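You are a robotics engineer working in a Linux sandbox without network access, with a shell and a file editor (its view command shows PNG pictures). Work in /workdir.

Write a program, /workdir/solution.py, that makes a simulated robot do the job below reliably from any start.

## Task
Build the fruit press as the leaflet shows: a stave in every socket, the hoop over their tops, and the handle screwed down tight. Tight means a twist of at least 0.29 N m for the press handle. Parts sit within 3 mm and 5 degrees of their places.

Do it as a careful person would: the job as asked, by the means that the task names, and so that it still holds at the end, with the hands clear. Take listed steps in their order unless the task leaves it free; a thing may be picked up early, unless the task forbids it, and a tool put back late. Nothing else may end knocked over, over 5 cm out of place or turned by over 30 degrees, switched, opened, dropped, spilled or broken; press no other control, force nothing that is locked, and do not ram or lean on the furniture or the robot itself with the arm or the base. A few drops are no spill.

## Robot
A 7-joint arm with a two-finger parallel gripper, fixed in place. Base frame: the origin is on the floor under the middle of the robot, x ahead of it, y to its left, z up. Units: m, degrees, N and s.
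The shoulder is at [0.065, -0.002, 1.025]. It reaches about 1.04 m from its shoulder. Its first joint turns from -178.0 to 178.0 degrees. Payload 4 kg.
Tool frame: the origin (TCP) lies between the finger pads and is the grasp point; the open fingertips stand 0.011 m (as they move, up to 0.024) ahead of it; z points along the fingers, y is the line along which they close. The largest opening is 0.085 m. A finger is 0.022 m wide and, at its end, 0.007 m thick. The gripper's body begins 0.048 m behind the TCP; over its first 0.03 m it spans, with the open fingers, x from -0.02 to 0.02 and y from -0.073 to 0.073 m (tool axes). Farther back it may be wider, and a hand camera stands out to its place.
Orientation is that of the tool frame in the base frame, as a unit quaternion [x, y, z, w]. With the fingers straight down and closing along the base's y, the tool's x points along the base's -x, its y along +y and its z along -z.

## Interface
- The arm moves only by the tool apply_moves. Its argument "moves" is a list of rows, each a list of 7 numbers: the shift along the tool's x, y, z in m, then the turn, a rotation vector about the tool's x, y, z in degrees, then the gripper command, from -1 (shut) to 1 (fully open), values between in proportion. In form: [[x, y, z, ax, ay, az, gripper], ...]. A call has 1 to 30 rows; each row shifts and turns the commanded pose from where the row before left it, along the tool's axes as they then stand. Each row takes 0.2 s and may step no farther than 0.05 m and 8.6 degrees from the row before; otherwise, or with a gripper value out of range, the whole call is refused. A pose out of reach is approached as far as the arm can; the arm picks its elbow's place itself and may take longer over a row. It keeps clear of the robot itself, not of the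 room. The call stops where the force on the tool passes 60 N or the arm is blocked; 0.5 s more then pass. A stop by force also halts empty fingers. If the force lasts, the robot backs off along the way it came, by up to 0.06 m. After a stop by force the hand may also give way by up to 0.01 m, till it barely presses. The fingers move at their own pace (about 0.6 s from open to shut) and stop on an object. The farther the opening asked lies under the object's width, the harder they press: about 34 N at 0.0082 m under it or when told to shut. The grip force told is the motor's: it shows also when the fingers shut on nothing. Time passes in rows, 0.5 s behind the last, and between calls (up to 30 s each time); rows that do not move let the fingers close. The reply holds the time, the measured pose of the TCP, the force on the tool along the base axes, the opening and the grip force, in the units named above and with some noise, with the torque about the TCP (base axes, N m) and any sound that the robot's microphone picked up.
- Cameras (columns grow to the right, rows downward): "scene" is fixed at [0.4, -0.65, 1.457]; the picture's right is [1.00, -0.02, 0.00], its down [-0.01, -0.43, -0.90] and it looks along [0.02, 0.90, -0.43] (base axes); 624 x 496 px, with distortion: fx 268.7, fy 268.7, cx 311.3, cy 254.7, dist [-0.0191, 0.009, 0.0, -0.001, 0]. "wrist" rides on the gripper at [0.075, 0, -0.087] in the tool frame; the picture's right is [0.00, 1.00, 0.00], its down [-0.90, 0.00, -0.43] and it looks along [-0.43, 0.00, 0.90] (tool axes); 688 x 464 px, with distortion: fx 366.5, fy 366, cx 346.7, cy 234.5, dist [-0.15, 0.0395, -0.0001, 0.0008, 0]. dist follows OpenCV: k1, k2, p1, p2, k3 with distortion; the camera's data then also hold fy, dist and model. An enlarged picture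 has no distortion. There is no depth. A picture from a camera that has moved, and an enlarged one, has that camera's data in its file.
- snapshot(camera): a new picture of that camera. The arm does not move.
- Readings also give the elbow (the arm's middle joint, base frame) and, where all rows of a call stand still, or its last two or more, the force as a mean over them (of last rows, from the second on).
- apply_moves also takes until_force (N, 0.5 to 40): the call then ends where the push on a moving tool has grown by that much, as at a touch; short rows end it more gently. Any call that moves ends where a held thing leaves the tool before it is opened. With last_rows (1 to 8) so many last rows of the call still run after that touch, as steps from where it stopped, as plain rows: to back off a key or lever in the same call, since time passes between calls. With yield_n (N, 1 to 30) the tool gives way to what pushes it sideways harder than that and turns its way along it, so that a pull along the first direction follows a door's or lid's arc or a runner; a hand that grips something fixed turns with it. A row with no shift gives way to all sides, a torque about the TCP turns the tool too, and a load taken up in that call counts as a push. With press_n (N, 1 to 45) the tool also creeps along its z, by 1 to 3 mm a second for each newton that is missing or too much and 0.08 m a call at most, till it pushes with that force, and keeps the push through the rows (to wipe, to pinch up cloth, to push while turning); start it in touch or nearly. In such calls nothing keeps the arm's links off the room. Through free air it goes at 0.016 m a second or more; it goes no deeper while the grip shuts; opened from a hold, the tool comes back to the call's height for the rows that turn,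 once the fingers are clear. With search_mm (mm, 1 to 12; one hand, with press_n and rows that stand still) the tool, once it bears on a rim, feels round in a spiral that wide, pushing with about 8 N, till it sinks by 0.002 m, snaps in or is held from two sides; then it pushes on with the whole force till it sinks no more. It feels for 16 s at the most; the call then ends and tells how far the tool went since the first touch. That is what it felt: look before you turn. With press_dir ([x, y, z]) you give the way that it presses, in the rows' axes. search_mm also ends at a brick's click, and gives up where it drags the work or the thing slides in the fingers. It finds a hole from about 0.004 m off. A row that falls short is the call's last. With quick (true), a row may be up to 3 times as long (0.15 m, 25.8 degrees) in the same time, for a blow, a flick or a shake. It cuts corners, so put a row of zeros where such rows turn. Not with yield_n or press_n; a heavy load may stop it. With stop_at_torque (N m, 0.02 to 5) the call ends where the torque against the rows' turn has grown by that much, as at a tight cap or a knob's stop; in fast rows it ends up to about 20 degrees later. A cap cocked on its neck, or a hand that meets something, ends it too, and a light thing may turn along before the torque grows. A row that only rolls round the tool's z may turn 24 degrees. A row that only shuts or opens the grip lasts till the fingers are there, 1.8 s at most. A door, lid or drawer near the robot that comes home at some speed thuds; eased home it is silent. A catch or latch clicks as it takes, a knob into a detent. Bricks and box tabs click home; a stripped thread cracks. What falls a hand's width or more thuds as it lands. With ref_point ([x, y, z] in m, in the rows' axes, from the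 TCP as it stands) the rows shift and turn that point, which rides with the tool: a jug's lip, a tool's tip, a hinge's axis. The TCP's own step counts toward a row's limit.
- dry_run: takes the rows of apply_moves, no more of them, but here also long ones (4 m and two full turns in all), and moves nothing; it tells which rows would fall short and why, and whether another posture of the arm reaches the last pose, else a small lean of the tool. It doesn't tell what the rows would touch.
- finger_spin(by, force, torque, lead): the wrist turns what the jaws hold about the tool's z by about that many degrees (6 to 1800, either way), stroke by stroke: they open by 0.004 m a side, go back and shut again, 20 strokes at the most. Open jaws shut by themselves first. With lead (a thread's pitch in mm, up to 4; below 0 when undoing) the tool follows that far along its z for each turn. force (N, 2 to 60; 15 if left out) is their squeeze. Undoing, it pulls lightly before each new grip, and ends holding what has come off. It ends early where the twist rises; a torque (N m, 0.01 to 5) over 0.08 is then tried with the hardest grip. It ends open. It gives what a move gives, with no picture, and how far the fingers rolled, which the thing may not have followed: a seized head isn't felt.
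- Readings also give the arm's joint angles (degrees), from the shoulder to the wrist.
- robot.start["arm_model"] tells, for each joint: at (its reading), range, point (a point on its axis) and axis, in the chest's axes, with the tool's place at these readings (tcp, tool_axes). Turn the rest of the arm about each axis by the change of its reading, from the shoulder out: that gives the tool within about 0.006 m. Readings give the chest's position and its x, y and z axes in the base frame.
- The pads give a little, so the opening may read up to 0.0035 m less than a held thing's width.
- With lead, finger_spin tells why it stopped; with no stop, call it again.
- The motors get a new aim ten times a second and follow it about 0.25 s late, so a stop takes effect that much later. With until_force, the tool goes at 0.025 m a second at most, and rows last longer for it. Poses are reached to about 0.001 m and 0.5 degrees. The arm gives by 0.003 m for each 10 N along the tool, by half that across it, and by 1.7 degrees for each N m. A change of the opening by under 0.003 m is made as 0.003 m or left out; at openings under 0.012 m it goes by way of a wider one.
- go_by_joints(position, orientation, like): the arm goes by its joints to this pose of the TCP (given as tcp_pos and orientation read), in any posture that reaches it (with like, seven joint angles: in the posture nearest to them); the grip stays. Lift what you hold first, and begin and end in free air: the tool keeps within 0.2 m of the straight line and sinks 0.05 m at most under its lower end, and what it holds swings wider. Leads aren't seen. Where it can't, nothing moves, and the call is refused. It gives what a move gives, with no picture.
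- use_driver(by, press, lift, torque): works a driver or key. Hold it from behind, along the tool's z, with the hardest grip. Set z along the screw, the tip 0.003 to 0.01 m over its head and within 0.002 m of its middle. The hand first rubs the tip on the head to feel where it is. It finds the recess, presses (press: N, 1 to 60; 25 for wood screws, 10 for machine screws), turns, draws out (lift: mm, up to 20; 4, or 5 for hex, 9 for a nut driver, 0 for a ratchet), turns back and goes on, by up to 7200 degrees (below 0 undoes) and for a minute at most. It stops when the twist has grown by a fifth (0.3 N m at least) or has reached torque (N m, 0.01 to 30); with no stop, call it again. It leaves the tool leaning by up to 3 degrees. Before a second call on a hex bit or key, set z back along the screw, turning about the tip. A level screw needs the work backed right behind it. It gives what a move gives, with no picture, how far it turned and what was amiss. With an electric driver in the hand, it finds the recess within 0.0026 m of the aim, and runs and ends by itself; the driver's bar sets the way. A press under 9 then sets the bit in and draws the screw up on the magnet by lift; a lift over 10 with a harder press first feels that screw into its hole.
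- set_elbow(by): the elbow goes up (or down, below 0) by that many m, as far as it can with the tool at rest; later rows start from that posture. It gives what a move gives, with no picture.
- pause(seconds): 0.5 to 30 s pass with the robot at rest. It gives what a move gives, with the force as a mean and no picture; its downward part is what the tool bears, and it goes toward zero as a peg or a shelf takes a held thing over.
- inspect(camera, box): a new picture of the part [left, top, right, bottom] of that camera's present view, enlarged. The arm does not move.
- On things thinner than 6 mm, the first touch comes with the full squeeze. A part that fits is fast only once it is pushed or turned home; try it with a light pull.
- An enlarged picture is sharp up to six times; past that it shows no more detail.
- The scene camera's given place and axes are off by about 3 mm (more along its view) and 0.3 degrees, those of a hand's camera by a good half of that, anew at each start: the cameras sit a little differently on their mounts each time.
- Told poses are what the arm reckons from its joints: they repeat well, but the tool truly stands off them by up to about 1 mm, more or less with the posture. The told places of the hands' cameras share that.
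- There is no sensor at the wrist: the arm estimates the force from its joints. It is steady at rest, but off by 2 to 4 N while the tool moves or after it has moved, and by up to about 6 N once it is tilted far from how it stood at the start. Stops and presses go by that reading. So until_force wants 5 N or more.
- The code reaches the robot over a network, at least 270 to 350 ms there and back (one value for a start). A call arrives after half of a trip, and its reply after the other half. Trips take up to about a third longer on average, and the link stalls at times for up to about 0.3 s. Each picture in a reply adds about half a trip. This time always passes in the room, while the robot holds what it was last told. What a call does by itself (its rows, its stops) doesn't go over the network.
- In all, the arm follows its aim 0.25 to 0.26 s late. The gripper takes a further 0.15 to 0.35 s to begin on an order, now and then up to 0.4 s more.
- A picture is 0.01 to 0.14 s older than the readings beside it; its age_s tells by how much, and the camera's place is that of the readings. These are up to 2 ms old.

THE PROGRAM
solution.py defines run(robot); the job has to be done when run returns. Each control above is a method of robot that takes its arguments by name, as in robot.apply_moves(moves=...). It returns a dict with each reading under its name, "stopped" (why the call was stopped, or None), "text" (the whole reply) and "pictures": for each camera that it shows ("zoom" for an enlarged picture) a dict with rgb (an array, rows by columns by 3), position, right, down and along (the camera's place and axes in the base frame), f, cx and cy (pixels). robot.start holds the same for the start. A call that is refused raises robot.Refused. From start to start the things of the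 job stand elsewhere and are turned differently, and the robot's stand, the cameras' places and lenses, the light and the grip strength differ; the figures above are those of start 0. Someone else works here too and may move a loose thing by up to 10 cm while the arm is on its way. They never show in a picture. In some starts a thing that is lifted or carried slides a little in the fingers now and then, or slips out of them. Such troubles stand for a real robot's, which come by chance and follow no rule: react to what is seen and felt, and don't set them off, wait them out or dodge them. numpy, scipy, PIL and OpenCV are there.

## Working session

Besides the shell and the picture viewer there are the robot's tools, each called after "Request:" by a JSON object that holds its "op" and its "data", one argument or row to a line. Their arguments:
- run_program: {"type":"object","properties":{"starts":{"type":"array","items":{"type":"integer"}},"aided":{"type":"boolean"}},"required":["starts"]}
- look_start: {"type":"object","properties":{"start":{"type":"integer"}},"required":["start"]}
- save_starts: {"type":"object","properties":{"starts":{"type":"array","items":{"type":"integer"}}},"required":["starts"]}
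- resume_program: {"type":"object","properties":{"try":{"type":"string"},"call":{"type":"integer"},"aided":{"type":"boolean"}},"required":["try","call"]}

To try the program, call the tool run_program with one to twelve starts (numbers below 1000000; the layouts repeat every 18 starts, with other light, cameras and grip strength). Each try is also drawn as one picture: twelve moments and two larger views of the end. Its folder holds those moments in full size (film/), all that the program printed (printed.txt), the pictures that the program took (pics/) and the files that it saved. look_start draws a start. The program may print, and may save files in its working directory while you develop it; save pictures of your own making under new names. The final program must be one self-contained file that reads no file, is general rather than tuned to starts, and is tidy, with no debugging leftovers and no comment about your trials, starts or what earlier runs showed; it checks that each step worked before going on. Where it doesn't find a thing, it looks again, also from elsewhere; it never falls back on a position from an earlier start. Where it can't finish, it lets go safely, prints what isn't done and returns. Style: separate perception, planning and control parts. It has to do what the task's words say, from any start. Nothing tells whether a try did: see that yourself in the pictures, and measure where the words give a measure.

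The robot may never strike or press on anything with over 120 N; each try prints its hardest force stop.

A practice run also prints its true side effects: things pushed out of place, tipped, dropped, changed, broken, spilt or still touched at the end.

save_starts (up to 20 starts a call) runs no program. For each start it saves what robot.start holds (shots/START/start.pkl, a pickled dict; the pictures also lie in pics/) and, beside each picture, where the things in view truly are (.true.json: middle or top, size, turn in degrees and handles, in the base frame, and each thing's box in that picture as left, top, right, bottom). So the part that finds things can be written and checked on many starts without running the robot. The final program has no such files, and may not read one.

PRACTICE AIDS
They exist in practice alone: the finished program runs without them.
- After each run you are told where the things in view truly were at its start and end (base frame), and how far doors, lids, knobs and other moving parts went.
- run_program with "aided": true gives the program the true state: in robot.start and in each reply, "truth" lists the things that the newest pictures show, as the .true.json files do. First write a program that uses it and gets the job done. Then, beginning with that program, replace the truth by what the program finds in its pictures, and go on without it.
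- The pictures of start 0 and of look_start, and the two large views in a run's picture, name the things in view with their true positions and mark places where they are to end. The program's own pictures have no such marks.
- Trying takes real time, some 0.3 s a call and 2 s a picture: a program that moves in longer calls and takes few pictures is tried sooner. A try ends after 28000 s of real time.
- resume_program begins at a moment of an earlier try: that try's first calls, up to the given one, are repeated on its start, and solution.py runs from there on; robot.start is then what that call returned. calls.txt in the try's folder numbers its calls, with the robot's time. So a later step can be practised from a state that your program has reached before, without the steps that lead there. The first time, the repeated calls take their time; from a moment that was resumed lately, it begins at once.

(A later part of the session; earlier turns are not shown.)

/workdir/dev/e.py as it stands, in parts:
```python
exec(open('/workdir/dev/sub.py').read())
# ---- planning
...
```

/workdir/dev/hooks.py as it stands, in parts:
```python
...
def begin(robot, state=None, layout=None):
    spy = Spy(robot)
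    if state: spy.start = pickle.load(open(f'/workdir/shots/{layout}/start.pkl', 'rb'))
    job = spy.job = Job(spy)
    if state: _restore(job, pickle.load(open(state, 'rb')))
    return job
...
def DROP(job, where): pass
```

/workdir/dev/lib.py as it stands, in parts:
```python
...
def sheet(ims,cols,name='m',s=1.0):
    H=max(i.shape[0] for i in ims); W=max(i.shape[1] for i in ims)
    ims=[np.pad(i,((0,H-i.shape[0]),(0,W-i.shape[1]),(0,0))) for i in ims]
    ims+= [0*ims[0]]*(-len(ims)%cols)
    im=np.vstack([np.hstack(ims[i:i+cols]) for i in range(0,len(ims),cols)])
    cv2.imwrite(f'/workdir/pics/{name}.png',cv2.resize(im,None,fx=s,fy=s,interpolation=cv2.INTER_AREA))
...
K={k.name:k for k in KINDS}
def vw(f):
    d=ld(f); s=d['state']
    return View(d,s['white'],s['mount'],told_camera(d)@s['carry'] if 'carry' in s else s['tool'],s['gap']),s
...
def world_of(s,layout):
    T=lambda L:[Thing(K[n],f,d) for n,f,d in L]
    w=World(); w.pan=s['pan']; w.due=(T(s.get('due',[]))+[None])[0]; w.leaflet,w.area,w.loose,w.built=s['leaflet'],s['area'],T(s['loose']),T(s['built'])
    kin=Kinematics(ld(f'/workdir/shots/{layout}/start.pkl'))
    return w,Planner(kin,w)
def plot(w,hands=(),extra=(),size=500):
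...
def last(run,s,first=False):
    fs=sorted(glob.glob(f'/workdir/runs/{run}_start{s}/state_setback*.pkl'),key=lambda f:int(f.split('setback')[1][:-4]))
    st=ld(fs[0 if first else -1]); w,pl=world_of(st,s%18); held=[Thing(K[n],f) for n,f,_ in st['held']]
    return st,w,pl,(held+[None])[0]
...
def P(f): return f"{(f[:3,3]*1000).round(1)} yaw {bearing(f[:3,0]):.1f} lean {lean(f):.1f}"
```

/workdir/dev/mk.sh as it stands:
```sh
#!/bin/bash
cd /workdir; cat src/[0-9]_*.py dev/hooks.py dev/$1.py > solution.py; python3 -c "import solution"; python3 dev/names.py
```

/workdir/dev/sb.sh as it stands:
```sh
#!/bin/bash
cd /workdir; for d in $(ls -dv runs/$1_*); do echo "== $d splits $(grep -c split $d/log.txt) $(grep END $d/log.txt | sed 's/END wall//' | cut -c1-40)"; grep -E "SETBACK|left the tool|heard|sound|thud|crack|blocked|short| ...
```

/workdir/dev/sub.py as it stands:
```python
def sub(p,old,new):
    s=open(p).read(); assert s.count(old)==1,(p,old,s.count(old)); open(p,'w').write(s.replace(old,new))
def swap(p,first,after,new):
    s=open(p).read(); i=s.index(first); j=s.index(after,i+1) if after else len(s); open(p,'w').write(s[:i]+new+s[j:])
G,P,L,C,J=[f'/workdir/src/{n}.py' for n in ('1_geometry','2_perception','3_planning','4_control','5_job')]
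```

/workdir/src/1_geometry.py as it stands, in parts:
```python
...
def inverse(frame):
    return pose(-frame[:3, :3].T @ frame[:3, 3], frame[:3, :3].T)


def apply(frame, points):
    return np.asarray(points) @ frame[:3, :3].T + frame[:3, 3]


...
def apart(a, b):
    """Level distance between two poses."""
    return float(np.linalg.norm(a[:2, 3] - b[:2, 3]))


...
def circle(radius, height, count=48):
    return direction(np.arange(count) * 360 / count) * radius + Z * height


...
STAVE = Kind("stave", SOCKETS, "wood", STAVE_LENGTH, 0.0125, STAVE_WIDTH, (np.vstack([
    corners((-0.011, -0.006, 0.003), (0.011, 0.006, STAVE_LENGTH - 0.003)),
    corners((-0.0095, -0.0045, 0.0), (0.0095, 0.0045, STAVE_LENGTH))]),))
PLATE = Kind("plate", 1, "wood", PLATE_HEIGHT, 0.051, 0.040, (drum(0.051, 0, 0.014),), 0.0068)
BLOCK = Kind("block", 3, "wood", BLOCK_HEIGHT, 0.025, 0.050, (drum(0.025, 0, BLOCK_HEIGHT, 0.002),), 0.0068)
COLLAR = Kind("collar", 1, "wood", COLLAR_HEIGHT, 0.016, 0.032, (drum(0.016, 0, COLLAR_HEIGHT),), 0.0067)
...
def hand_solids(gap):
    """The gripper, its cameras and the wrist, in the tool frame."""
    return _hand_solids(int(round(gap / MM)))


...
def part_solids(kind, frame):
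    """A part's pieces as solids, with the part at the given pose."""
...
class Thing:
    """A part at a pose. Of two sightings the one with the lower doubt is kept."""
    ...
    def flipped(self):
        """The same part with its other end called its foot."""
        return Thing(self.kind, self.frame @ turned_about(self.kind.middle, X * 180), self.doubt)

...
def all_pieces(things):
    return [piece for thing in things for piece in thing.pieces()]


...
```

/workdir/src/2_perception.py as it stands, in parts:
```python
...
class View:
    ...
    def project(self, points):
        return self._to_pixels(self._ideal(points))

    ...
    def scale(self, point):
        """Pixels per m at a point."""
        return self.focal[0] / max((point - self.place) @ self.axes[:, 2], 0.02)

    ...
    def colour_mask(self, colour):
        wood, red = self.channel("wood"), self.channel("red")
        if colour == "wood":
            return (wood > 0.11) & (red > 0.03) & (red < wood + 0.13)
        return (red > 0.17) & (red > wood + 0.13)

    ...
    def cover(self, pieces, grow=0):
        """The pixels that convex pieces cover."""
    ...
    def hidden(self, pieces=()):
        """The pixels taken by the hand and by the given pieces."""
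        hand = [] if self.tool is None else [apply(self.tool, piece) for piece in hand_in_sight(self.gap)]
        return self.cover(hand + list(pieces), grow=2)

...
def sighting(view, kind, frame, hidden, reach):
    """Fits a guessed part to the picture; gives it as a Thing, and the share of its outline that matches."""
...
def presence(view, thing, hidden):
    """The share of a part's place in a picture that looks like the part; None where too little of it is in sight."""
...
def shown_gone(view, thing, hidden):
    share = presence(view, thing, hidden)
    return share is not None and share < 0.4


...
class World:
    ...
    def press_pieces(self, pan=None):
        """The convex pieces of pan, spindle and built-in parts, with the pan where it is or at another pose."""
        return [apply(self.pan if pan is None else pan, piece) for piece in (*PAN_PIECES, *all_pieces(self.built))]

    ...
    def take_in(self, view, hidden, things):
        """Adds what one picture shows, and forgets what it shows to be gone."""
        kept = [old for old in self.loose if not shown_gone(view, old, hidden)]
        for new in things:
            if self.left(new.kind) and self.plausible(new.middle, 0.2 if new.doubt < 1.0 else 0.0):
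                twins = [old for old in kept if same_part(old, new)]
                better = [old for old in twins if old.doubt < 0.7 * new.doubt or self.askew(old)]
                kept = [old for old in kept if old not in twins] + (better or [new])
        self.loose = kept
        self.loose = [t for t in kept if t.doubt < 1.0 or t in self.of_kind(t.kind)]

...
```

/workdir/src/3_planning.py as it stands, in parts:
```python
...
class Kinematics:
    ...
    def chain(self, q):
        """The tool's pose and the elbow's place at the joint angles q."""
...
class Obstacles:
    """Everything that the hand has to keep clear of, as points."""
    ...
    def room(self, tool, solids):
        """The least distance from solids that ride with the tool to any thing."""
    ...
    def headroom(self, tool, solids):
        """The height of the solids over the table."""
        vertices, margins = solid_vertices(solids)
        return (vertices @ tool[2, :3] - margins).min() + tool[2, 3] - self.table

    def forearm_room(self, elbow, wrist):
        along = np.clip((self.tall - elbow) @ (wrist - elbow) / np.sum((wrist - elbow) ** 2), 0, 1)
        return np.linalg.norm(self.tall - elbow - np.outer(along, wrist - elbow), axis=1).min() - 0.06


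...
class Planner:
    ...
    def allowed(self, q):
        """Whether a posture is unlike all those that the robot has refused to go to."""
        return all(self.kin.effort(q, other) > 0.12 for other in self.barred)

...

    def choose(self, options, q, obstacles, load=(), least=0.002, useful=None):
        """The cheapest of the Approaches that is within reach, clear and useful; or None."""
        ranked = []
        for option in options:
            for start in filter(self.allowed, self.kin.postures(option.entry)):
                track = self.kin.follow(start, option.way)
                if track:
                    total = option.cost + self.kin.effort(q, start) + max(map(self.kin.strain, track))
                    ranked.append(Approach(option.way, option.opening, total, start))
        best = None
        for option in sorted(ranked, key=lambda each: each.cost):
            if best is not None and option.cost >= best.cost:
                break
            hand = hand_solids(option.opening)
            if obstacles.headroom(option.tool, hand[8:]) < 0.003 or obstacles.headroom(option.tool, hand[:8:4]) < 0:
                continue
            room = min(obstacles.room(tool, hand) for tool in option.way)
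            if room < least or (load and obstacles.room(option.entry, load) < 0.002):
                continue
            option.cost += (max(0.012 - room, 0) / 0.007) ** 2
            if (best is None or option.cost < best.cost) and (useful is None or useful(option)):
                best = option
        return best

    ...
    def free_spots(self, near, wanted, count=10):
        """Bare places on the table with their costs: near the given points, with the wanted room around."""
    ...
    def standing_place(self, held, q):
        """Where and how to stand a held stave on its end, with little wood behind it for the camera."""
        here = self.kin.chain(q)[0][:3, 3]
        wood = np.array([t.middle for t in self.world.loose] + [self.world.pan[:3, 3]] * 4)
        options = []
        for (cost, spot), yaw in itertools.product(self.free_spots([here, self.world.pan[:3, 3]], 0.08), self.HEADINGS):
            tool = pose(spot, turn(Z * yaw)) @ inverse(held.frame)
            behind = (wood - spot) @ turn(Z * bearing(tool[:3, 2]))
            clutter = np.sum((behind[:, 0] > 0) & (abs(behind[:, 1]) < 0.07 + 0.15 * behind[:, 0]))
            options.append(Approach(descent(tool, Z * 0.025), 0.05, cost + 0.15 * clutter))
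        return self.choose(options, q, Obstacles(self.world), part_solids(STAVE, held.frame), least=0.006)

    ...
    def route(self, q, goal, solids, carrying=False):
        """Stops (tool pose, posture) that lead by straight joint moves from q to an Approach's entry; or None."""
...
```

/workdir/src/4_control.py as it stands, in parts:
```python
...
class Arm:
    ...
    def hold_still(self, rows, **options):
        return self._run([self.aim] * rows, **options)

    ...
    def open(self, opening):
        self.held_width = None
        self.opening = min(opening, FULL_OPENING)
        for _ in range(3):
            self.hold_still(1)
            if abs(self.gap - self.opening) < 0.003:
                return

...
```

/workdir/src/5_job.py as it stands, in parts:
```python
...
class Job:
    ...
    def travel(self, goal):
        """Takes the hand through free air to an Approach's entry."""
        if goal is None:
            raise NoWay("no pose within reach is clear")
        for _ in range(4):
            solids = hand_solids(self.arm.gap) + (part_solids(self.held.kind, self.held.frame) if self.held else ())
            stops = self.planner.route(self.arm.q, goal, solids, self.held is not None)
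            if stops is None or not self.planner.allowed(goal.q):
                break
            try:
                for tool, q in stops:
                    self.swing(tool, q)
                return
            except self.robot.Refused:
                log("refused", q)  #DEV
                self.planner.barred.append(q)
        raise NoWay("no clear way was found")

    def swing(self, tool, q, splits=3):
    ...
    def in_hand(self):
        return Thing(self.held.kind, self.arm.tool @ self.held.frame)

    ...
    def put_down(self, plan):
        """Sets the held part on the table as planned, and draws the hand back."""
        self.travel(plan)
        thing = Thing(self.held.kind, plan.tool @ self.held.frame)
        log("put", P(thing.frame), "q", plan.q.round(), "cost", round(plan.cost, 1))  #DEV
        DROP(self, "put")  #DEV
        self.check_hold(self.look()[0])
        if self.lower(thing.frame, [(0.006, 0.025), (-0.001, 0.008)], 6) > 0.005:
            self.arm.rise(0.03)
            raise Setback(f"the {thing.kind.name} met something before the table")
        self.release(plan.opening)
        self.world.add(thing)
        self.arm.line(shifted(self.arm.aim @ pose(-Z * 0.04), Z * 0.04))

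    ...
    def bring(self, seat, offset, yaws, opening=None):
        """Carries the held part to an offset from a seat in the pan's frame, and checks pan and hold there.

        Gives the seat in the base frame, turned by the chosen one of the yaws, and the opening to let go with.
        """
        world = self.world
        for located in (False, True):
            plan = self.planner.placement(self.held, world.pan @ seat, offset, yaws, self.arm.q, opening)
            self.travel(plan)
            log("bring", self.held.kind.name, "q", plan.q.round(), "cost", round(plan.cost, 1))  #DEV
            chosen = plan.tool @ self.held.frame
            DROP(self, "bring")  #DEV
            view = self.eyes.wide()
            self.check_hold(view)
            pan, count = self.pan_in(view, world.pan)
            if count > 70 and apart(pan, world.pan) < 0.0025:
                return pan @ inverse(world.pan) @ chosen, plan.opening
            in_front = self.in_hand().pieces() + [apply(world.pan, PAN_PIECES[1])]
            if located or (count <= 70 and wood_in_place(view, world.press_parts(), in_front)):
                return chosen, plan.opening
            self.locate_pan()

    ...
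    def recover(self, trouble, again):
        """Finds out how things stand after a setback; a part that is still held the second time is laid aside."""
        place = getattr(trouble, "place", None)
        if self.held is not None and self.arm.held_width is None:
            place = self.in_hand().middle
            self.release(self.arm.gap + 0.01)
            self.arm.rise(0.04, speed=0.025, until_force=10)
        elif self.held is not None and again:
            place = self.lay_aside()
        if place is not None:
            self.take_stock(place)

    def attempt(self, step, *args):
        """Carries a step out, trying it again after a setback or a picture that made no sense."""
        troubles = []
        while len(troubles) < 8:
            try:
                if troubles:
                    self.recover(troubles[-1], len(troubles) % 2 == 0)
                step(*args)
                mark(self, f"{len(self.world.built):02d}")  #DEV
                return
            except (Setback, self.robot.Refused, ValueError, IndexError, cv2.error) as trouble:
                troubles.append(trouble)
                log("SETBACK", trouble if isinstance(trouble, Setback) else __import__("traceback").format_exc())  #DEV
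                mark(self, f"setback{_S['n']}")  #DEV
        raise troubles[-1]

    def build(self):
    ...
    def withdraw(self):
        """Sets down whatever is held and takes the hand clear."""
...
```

View /workdir/pics/m.png

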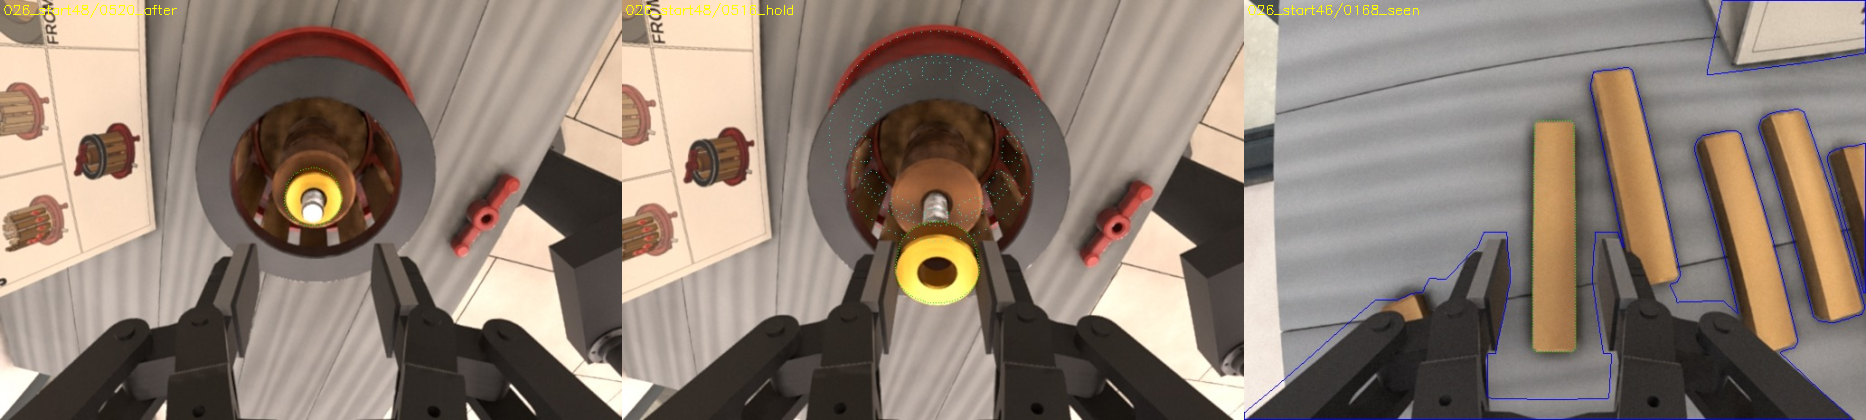

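```bash
cd /workdir && cat > dev/t.py <<'EOF'
exec(open('/workdir/dev/lib.py').read())
def log(*a): pass
from multiprocessing import Pool
def one(d):
    out=[]
    for f in sorted(glob.glob(d+'/*_look.jpg')):
        v,st=vw(f.replace('_look.jpg','.pkl'))
        c=[Thing(K[n],fr,db) for n,fr,db in st['loose'] if n=='collar' and db<1]
        if not c: continue
        w,_=world_of(st,0)
        hid=v.hidden(w.press_pieces()); p=presence(v,c[0],hid)
        if p is None: continue
        u=v.project(c[0].middle); r=int(0.03*v.scale(c[0].middle))
        crop=lambda im:cv2.resize(cv2.getRectSubPix(im,(2*r,2*r),(float(u[0]),float(u[1]))),(120,120))
        a=crop(v.picture['rgb'][...,::-1].copy()); b=crop(np.dstack([v.colour_mask('wood').astype(np.uint8)*255]*3))
        top=v.project(apply(c[0].frame,circle(0.0115,0.012,12))).round().astype(int).clip(0,[687,463])
        cv2.putText(a,f'{d[-2:]} {f[-13:-9]} {p:.2f}',(0,10),0,0.35,(0,0,255))
        out.append((p,f,np.vstack([a,b]),np.median(v.picture['rgb'][top[:,1],top[:,0]],0),v.white,sighting(v,COLLAR,c[0].frame,hid,0.006)[1]))
    return out
with Pool(8) as pool: R=sum(pool.map(one,glob.glob('/workdir/runs/02[36]_*')),[])
R.sort(key=lambda r:r[0]); print(len(R),np.percentile([r[0] for r in R],[0,1,5,10,50]),np.percentile([r[5] for r in R],[0,1,5,10,50]))
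for r in R[:14]: print(round(r[0],2),r[1][14:],r[3],r[4],round(r[5],2))
sheet([r[2] for r in R[:28]],14)
EOF
python3 dev/t.py; cat > dev/t2.py <<'EOF'
exec(open('/workdir/dev/lib.py').read())
st,w,pl,held=last('026',46,True)
if held.frame[2,2]>0: held=held.flipped()
q=st['q']; plan=pl.standing_place(held,q); print(q,plan.q,P(plan.entry),plan.cost)
solids=hand_solids(st['gap'])+part_solids(held.kind,held.frame); ob=Obstacles(w)
for qq in (q,plan.q):
    tool,el=pl.kin.chain(qq); print(ob.room(tool,solids),ob.headroom(tool,solids),ob.forearm_room(el,apply(tool,-Z*pl.kin.hand)))
print(pl.route(q,plan,solids,True))
EOF
python3 dev/t2.py
```

```text
296 [0.   0.41 0.65 0.72 0.91] [0.   0.   0.45 0.49 0.87]
0.0 026_start42/0217_look.jpg [144.5  81.   74.5] [1.02 1.   0.99] 0.0
0.01 023_start6/0391_look.jpg [103.  66.  65.] [0.94 1.01 1.05] 0.21
0.4 026_start46/0184_look.jpg [255.  253.5 131.5] [1.03 1.   0.97] 1.0
0.41 026_start48/0073_look.jpg [255.  239.5 126.5] [1.09 0.99 0.92] 0.88
0.44 023_start16/0074_look.jpg [255.  251.5 121.5] [1.02 1.01 0.97] 0.87
0.45 026_start46/0077_look.jpg [255.  247.  107.5] [1.03 1.   0.97] 0.69
0.46 026_start50/0167_look.jpg [255.  251.5 130. ] [1.   1.01 0.98] 0.9
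0.5 026_start48/0509_look.jpg [255.  236.5 103. ] [1.09 0.99 0.92] 0.65
0.54 026_start46/0189_look.jpg [254.5 247.5 114. ] [1.03 1.   0.97] 0.8
0.58 026_start48/0029_look.jpg [255.  224.5  89. ] [1.09 0.99 0.92] 1.0
0.6 026_start38/0409_look.jpg [99. 93. 75.] [1.01 1.02 0.97] 0.42
0.63 023_start3/0242_look.jpg [139.  134.5 124. ] [1.01 1.01 0.98] 0.5
0.64 023_start3/0212_look.jpg [134. 129. 117.] [1.01 1.01 0.98] 0.54
0.64 026_start53/0236_look.jpg [89.  80.5 68. ] [1.03 1.   0.97] 0.5
[ 53.5  57.    1.4  70.3  44.1  44.7 -93. ] [ 11.89  48.34   0.   100.49  50.    72.58  28.94] [ 461.5 -146.6  858.1] yaw 75.1 lean 125.0 2.476448827382333
0.03207924680822589 0.040116768932727975 0.3675390968365638
0.01730475946097954 0.0249999999999998 0.0583940658691709
None
```

View /workdir/pics/m.png

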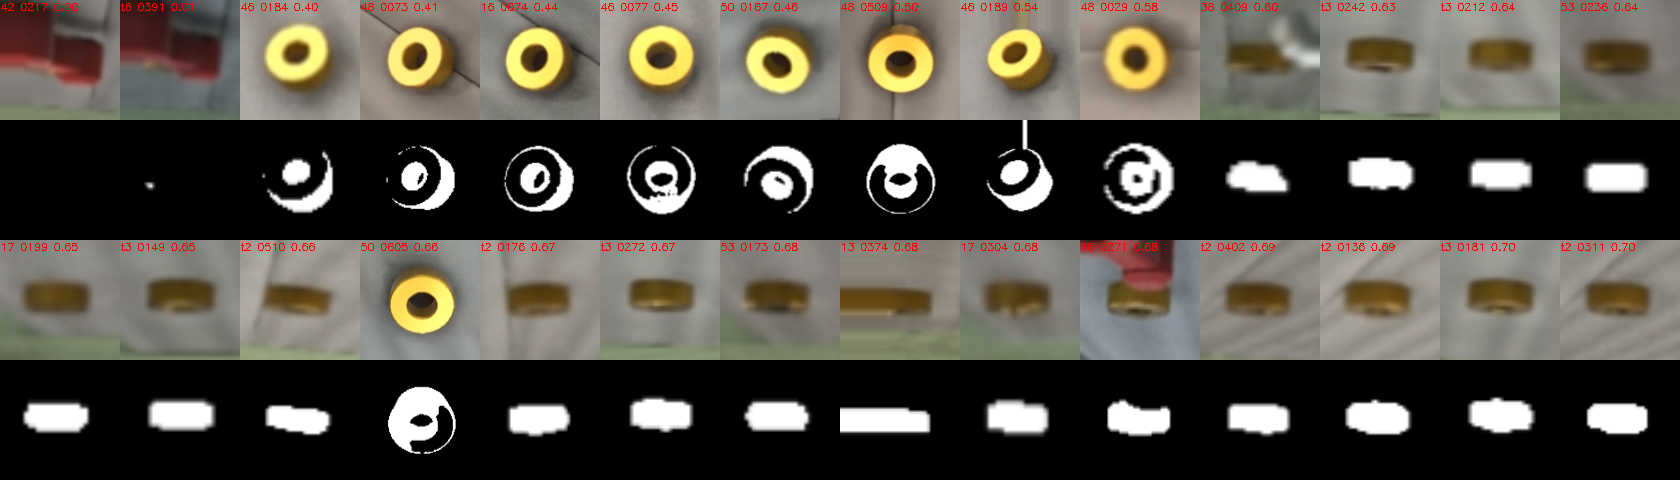

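```bash
cd /workdir && cat > dev/ed.py <<'EOF'
exec(open('/workdir/dev/sub.py').read())
sub(P,'''            return (wood > 0.11) & (red > 0.03) & (red < wood + 0.13)''','''            glare = self.picture["rgb"][..., 0] > 240
            return (wood > 0.11) & ((red > 0.03) | glare) & (red < wood + 0.13)''')
sub(P,'''        kept = [old for old in self.loose if not shown_gone(view, old, hidden)]
''','''        kept = []
        for old in sorted(self.loose, key=lambda t: np.linalg.norm(t.middle - view.place)):
            if not (shown_gone(view, old, hidden) and shown_gone(view, old, hidden | view.cover(all_pieces(kept)))):
                kept.append(old)
''')
EOF
python3 dev/ed.py; python3 dev/t.py | head -6; cat >> dev/t2.py <<'EOF'
import collections
cnt=collections.Counter(); old=pl._leg_clear
def lc(ob,a,b,*r):
    ok=old(ob,a,b,*r); cnt['from start' if a is q else 'from via','to goal' if b is plan.q else 'to via',ok]+=1; return ok
pl._leg_clear=lc; t=time.time(); pl.route(q,plan,solids,True); print(cnt,time.time()-t)
sheet([plot(w,[(pl.kin.chain(q)[0],0.022),(plan.entry,0.022)])],1)
print(pl.free_spots([pl.kin.chain(q)[0][:3,3],w.pan[:3,3]],0.08))
EOF
python3 dev/t2.py
```

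```text
296 [0.   0.63 0.68 0.79 0.91] [0.   0.   0.45 0.49 0.87]
0.0 026_start42/0217_look.jpg [144.5  81.   74.5] [1.02 1.   0.99] 0.0
0.01 023_start6/0391_look.jpg [103.  66.  65.] [0.94 1.01 1.05] 0.21
0.6 026_start38/0409_look.jpg [99. 93. 75.] [1.01 1.02 0.97] 0.42
0.63 023_start3/0242_look.jpg [139.  134.5 124. ] [1.01 1.01 0.98] 0.5
0.64 023_start3/0212_look.jpg [134. 129. 117.] [1.01 1.01 0.98] 0.54
[ 53.5  57.    1.4  70.3  44.1  44.7 -93. ] [ 11.89  48.34   0.   100.49  50.    72.58  28.94] [ 461.5 -146.6  858.1] yaw 75.1 lean 125.0 2.476448827382333
0.03207924680822589 0.040116768932727975 0.3675390968365638
0.01730475946097954 0.0249999999999998 0.0583940658691709
None
Counter({('from via', 'to via', False): 303, ('from via', 'to goal', False): 37, ('from start', 'to via', True): 25, ('from start', 'to via', False): 22, ('from via', 'to via', True): 12, ('from start', 'to goal', False): 1}) 2.86757755279541
[(np.float64(1.5594511250885734), array([ 0.52, -0.14,  0.74])), (np.float64(1.643417613543469), array([ 0.58, -0.17,  0.74])), (np.float64(1.7484150677332033), array([ 0.46, -0.17,  0.74])), (np.float64(1.7921004274351577), array([ 0.52, -0.2 ,  0.74])), (np.float64(1.88327482694837), array([ 0.58, -0.23,  0.74])), (np.float64(1.89039428502673), array([0.49, 0.16, 0.74])), (np.float64(1.9706989770072665), array([ 0.46, -0.23,  0.74])), (np.float64(2.0273729996667655), array([ 0.52, -0.26,  0.74])), (np.float64(2.121015357179253), array([ 0.64, -0.17,  0.74])), (np.float64(2.370413125036894), array([0.58, 0.19, 0.74]))]
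```

View /workdir/pics/m.png

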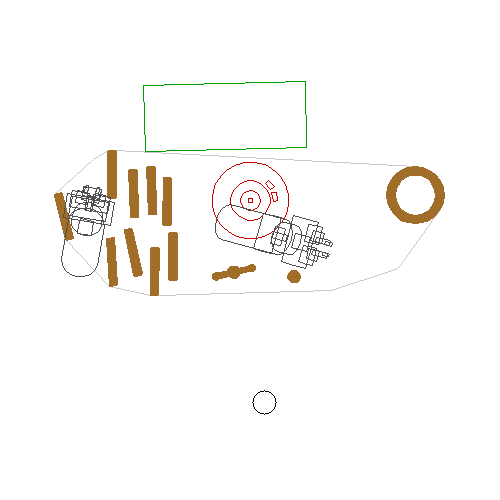

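```bash
cd /workdir && cat > dev/ed.py <<'EOF'
exec(open('/workdir/dev/sub.py').read())
sub(L,'''least=0.002, useful=None):
        """The cheapest of the Approaches that is within reach, clear and useful; or None."""''','''least=0.002, useful=None, ample=0.012):
        """The cheapest of the Approaches that is within reach, has the least room and is useful; or None.

        Less than ample room round the hand adds to the cost.
        """''')
sub(L,'has the least room and is useful','clear by least, and useful')
sub(L,'option.cost += (max(0.012 - room, 0) / 0.007) ** 2','option.cost += 3 * max(1 - room / ample, 0) ** 2')
sub(L,'part_solids(STAVE, held.frame), least=0.006)','part_solids(STAVE, held.frame), 0.006, ample=0.04)')
sub(L,'''"""Whether a posture is unlike all those that the robot has refused to go to."""''','''"""Whether a posture is unlike all those that the arm has lately failed to get to."""''')
sub(J,'''                self.planner.barred.append(q)
        raise NoWay''','''                self.planner.barred.append(q)
        self.planner.barred.append(goal.q)
        raise NoWay''')
sub(J,'''        place = getattr(trouble, "place", None)
''','''        place = getattr(trouble, "place", None)
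        if again:
            self.planner.barred.clear()
''')
sub(J,'''        troubles = []
        while''','''        troubles = []
        self.planner.barred.clear()
        while''')
sub(J,'''        DROP(self, "put")  #DEV
''','')
sub(J,'''            DROP(self, "bring")  #DEV
''','')
EOF
python3 dev/ed.py; sed -i '/^def DROP/d' dev/hooks.py; python3 dev/t2.py | head -4 | cut -c1-200; grep -c refused runs/02[36]_*/log.txt | grep -v ":0"; cat > dev/xd.py <<'EOF'
def inject(job, chance, over_press=0.6):
    rng=np.random.default_rng(int(job.robot.start['pictures']['wrist']['rgb'].sum())+int(time.time()))
    travel,by=job.travel,job.arm.by_joints; S=dict(goal=None,end=False,last=None)
    def trav(goal):
        S['goal']=None
        if goal is not None and job.held is not None and S['last'] is not job.world.due:
            near=apart(goal.entry,job.world.pan)<0.12
            if rng.random()<chance(job.held.kind,near): S.update(goal=goal,end=near and rng.random()<over_press,last=job.world.due)
        return travel(goal)
    def byj(tool,q):
        g=S['goal']
        if g is None or (not np.allclose(q,g.q) and (S['end'] or rng.random()<0.5)): return by(tool,q)
        far=max(np.linalg.norm((tool-job.arm.tool)[:3,3]),0.01)
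        f=max(1-rng.random()**2*0.1/far,0.05) if S['end'] else rng.uniform(0.2,0.9)
        m=job.arm.q+(q-job.arm.q)*f; by(job.kin.chain(m)[0],m); S['goal']=None
        log('DROP',job.held.kind.name,len(job.world.built),(apply(inverse(job.world.pan),job.in_hand().middle)*1000).round())
        job.robot.apply_moves(moves=[[0]*6+[float(2*(job.arm.gap+0.008)/0.085-1)]]); job.arm.hold_still(1); job.arm.hold_still(2)
        return by(tool,q)
    job.travel,job.arm.by_joints=trav,byj
def run(robot):
    job=begin(robot); inject(job,lambda kind,near:(0.25 if near else 0.06) if kind is STAVE else 0.35 if kind in (PLATE,BLOCK) else 0.6)
    try: job.build()
    except Exception as e:
        import traceback; log('GAVE UP',traceback.format_exc()); job.withdraw(); print('GAVE UP',repr(e))
    log('END wall',time.strftime('%H:%M:%S'),'cpu',time.process_time())
    print('built',len(job.world.built))
EOF
bash dev/mk.sh xd; sed -i 's/SETBACK|left the tool/SETBACK|DROP/' dev/sb.sh
```

```text
[ 53.5  57.    1.4  70.3  44.1  44.7 -93. ] [ 16.85  40.8    0.   127.5   80.2   56.19  14.12] [ 450.1 -146.6  858.1] yaw 105.1 lean 125.0 2.760405118354721
0.03207924680822589 0.040116768932727975 0.3675390968365638
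0.04 0.025000000000000022 0.15842507086870836
[(array([[ 0.4 ,  0.69,  0.61,  0.58],
```

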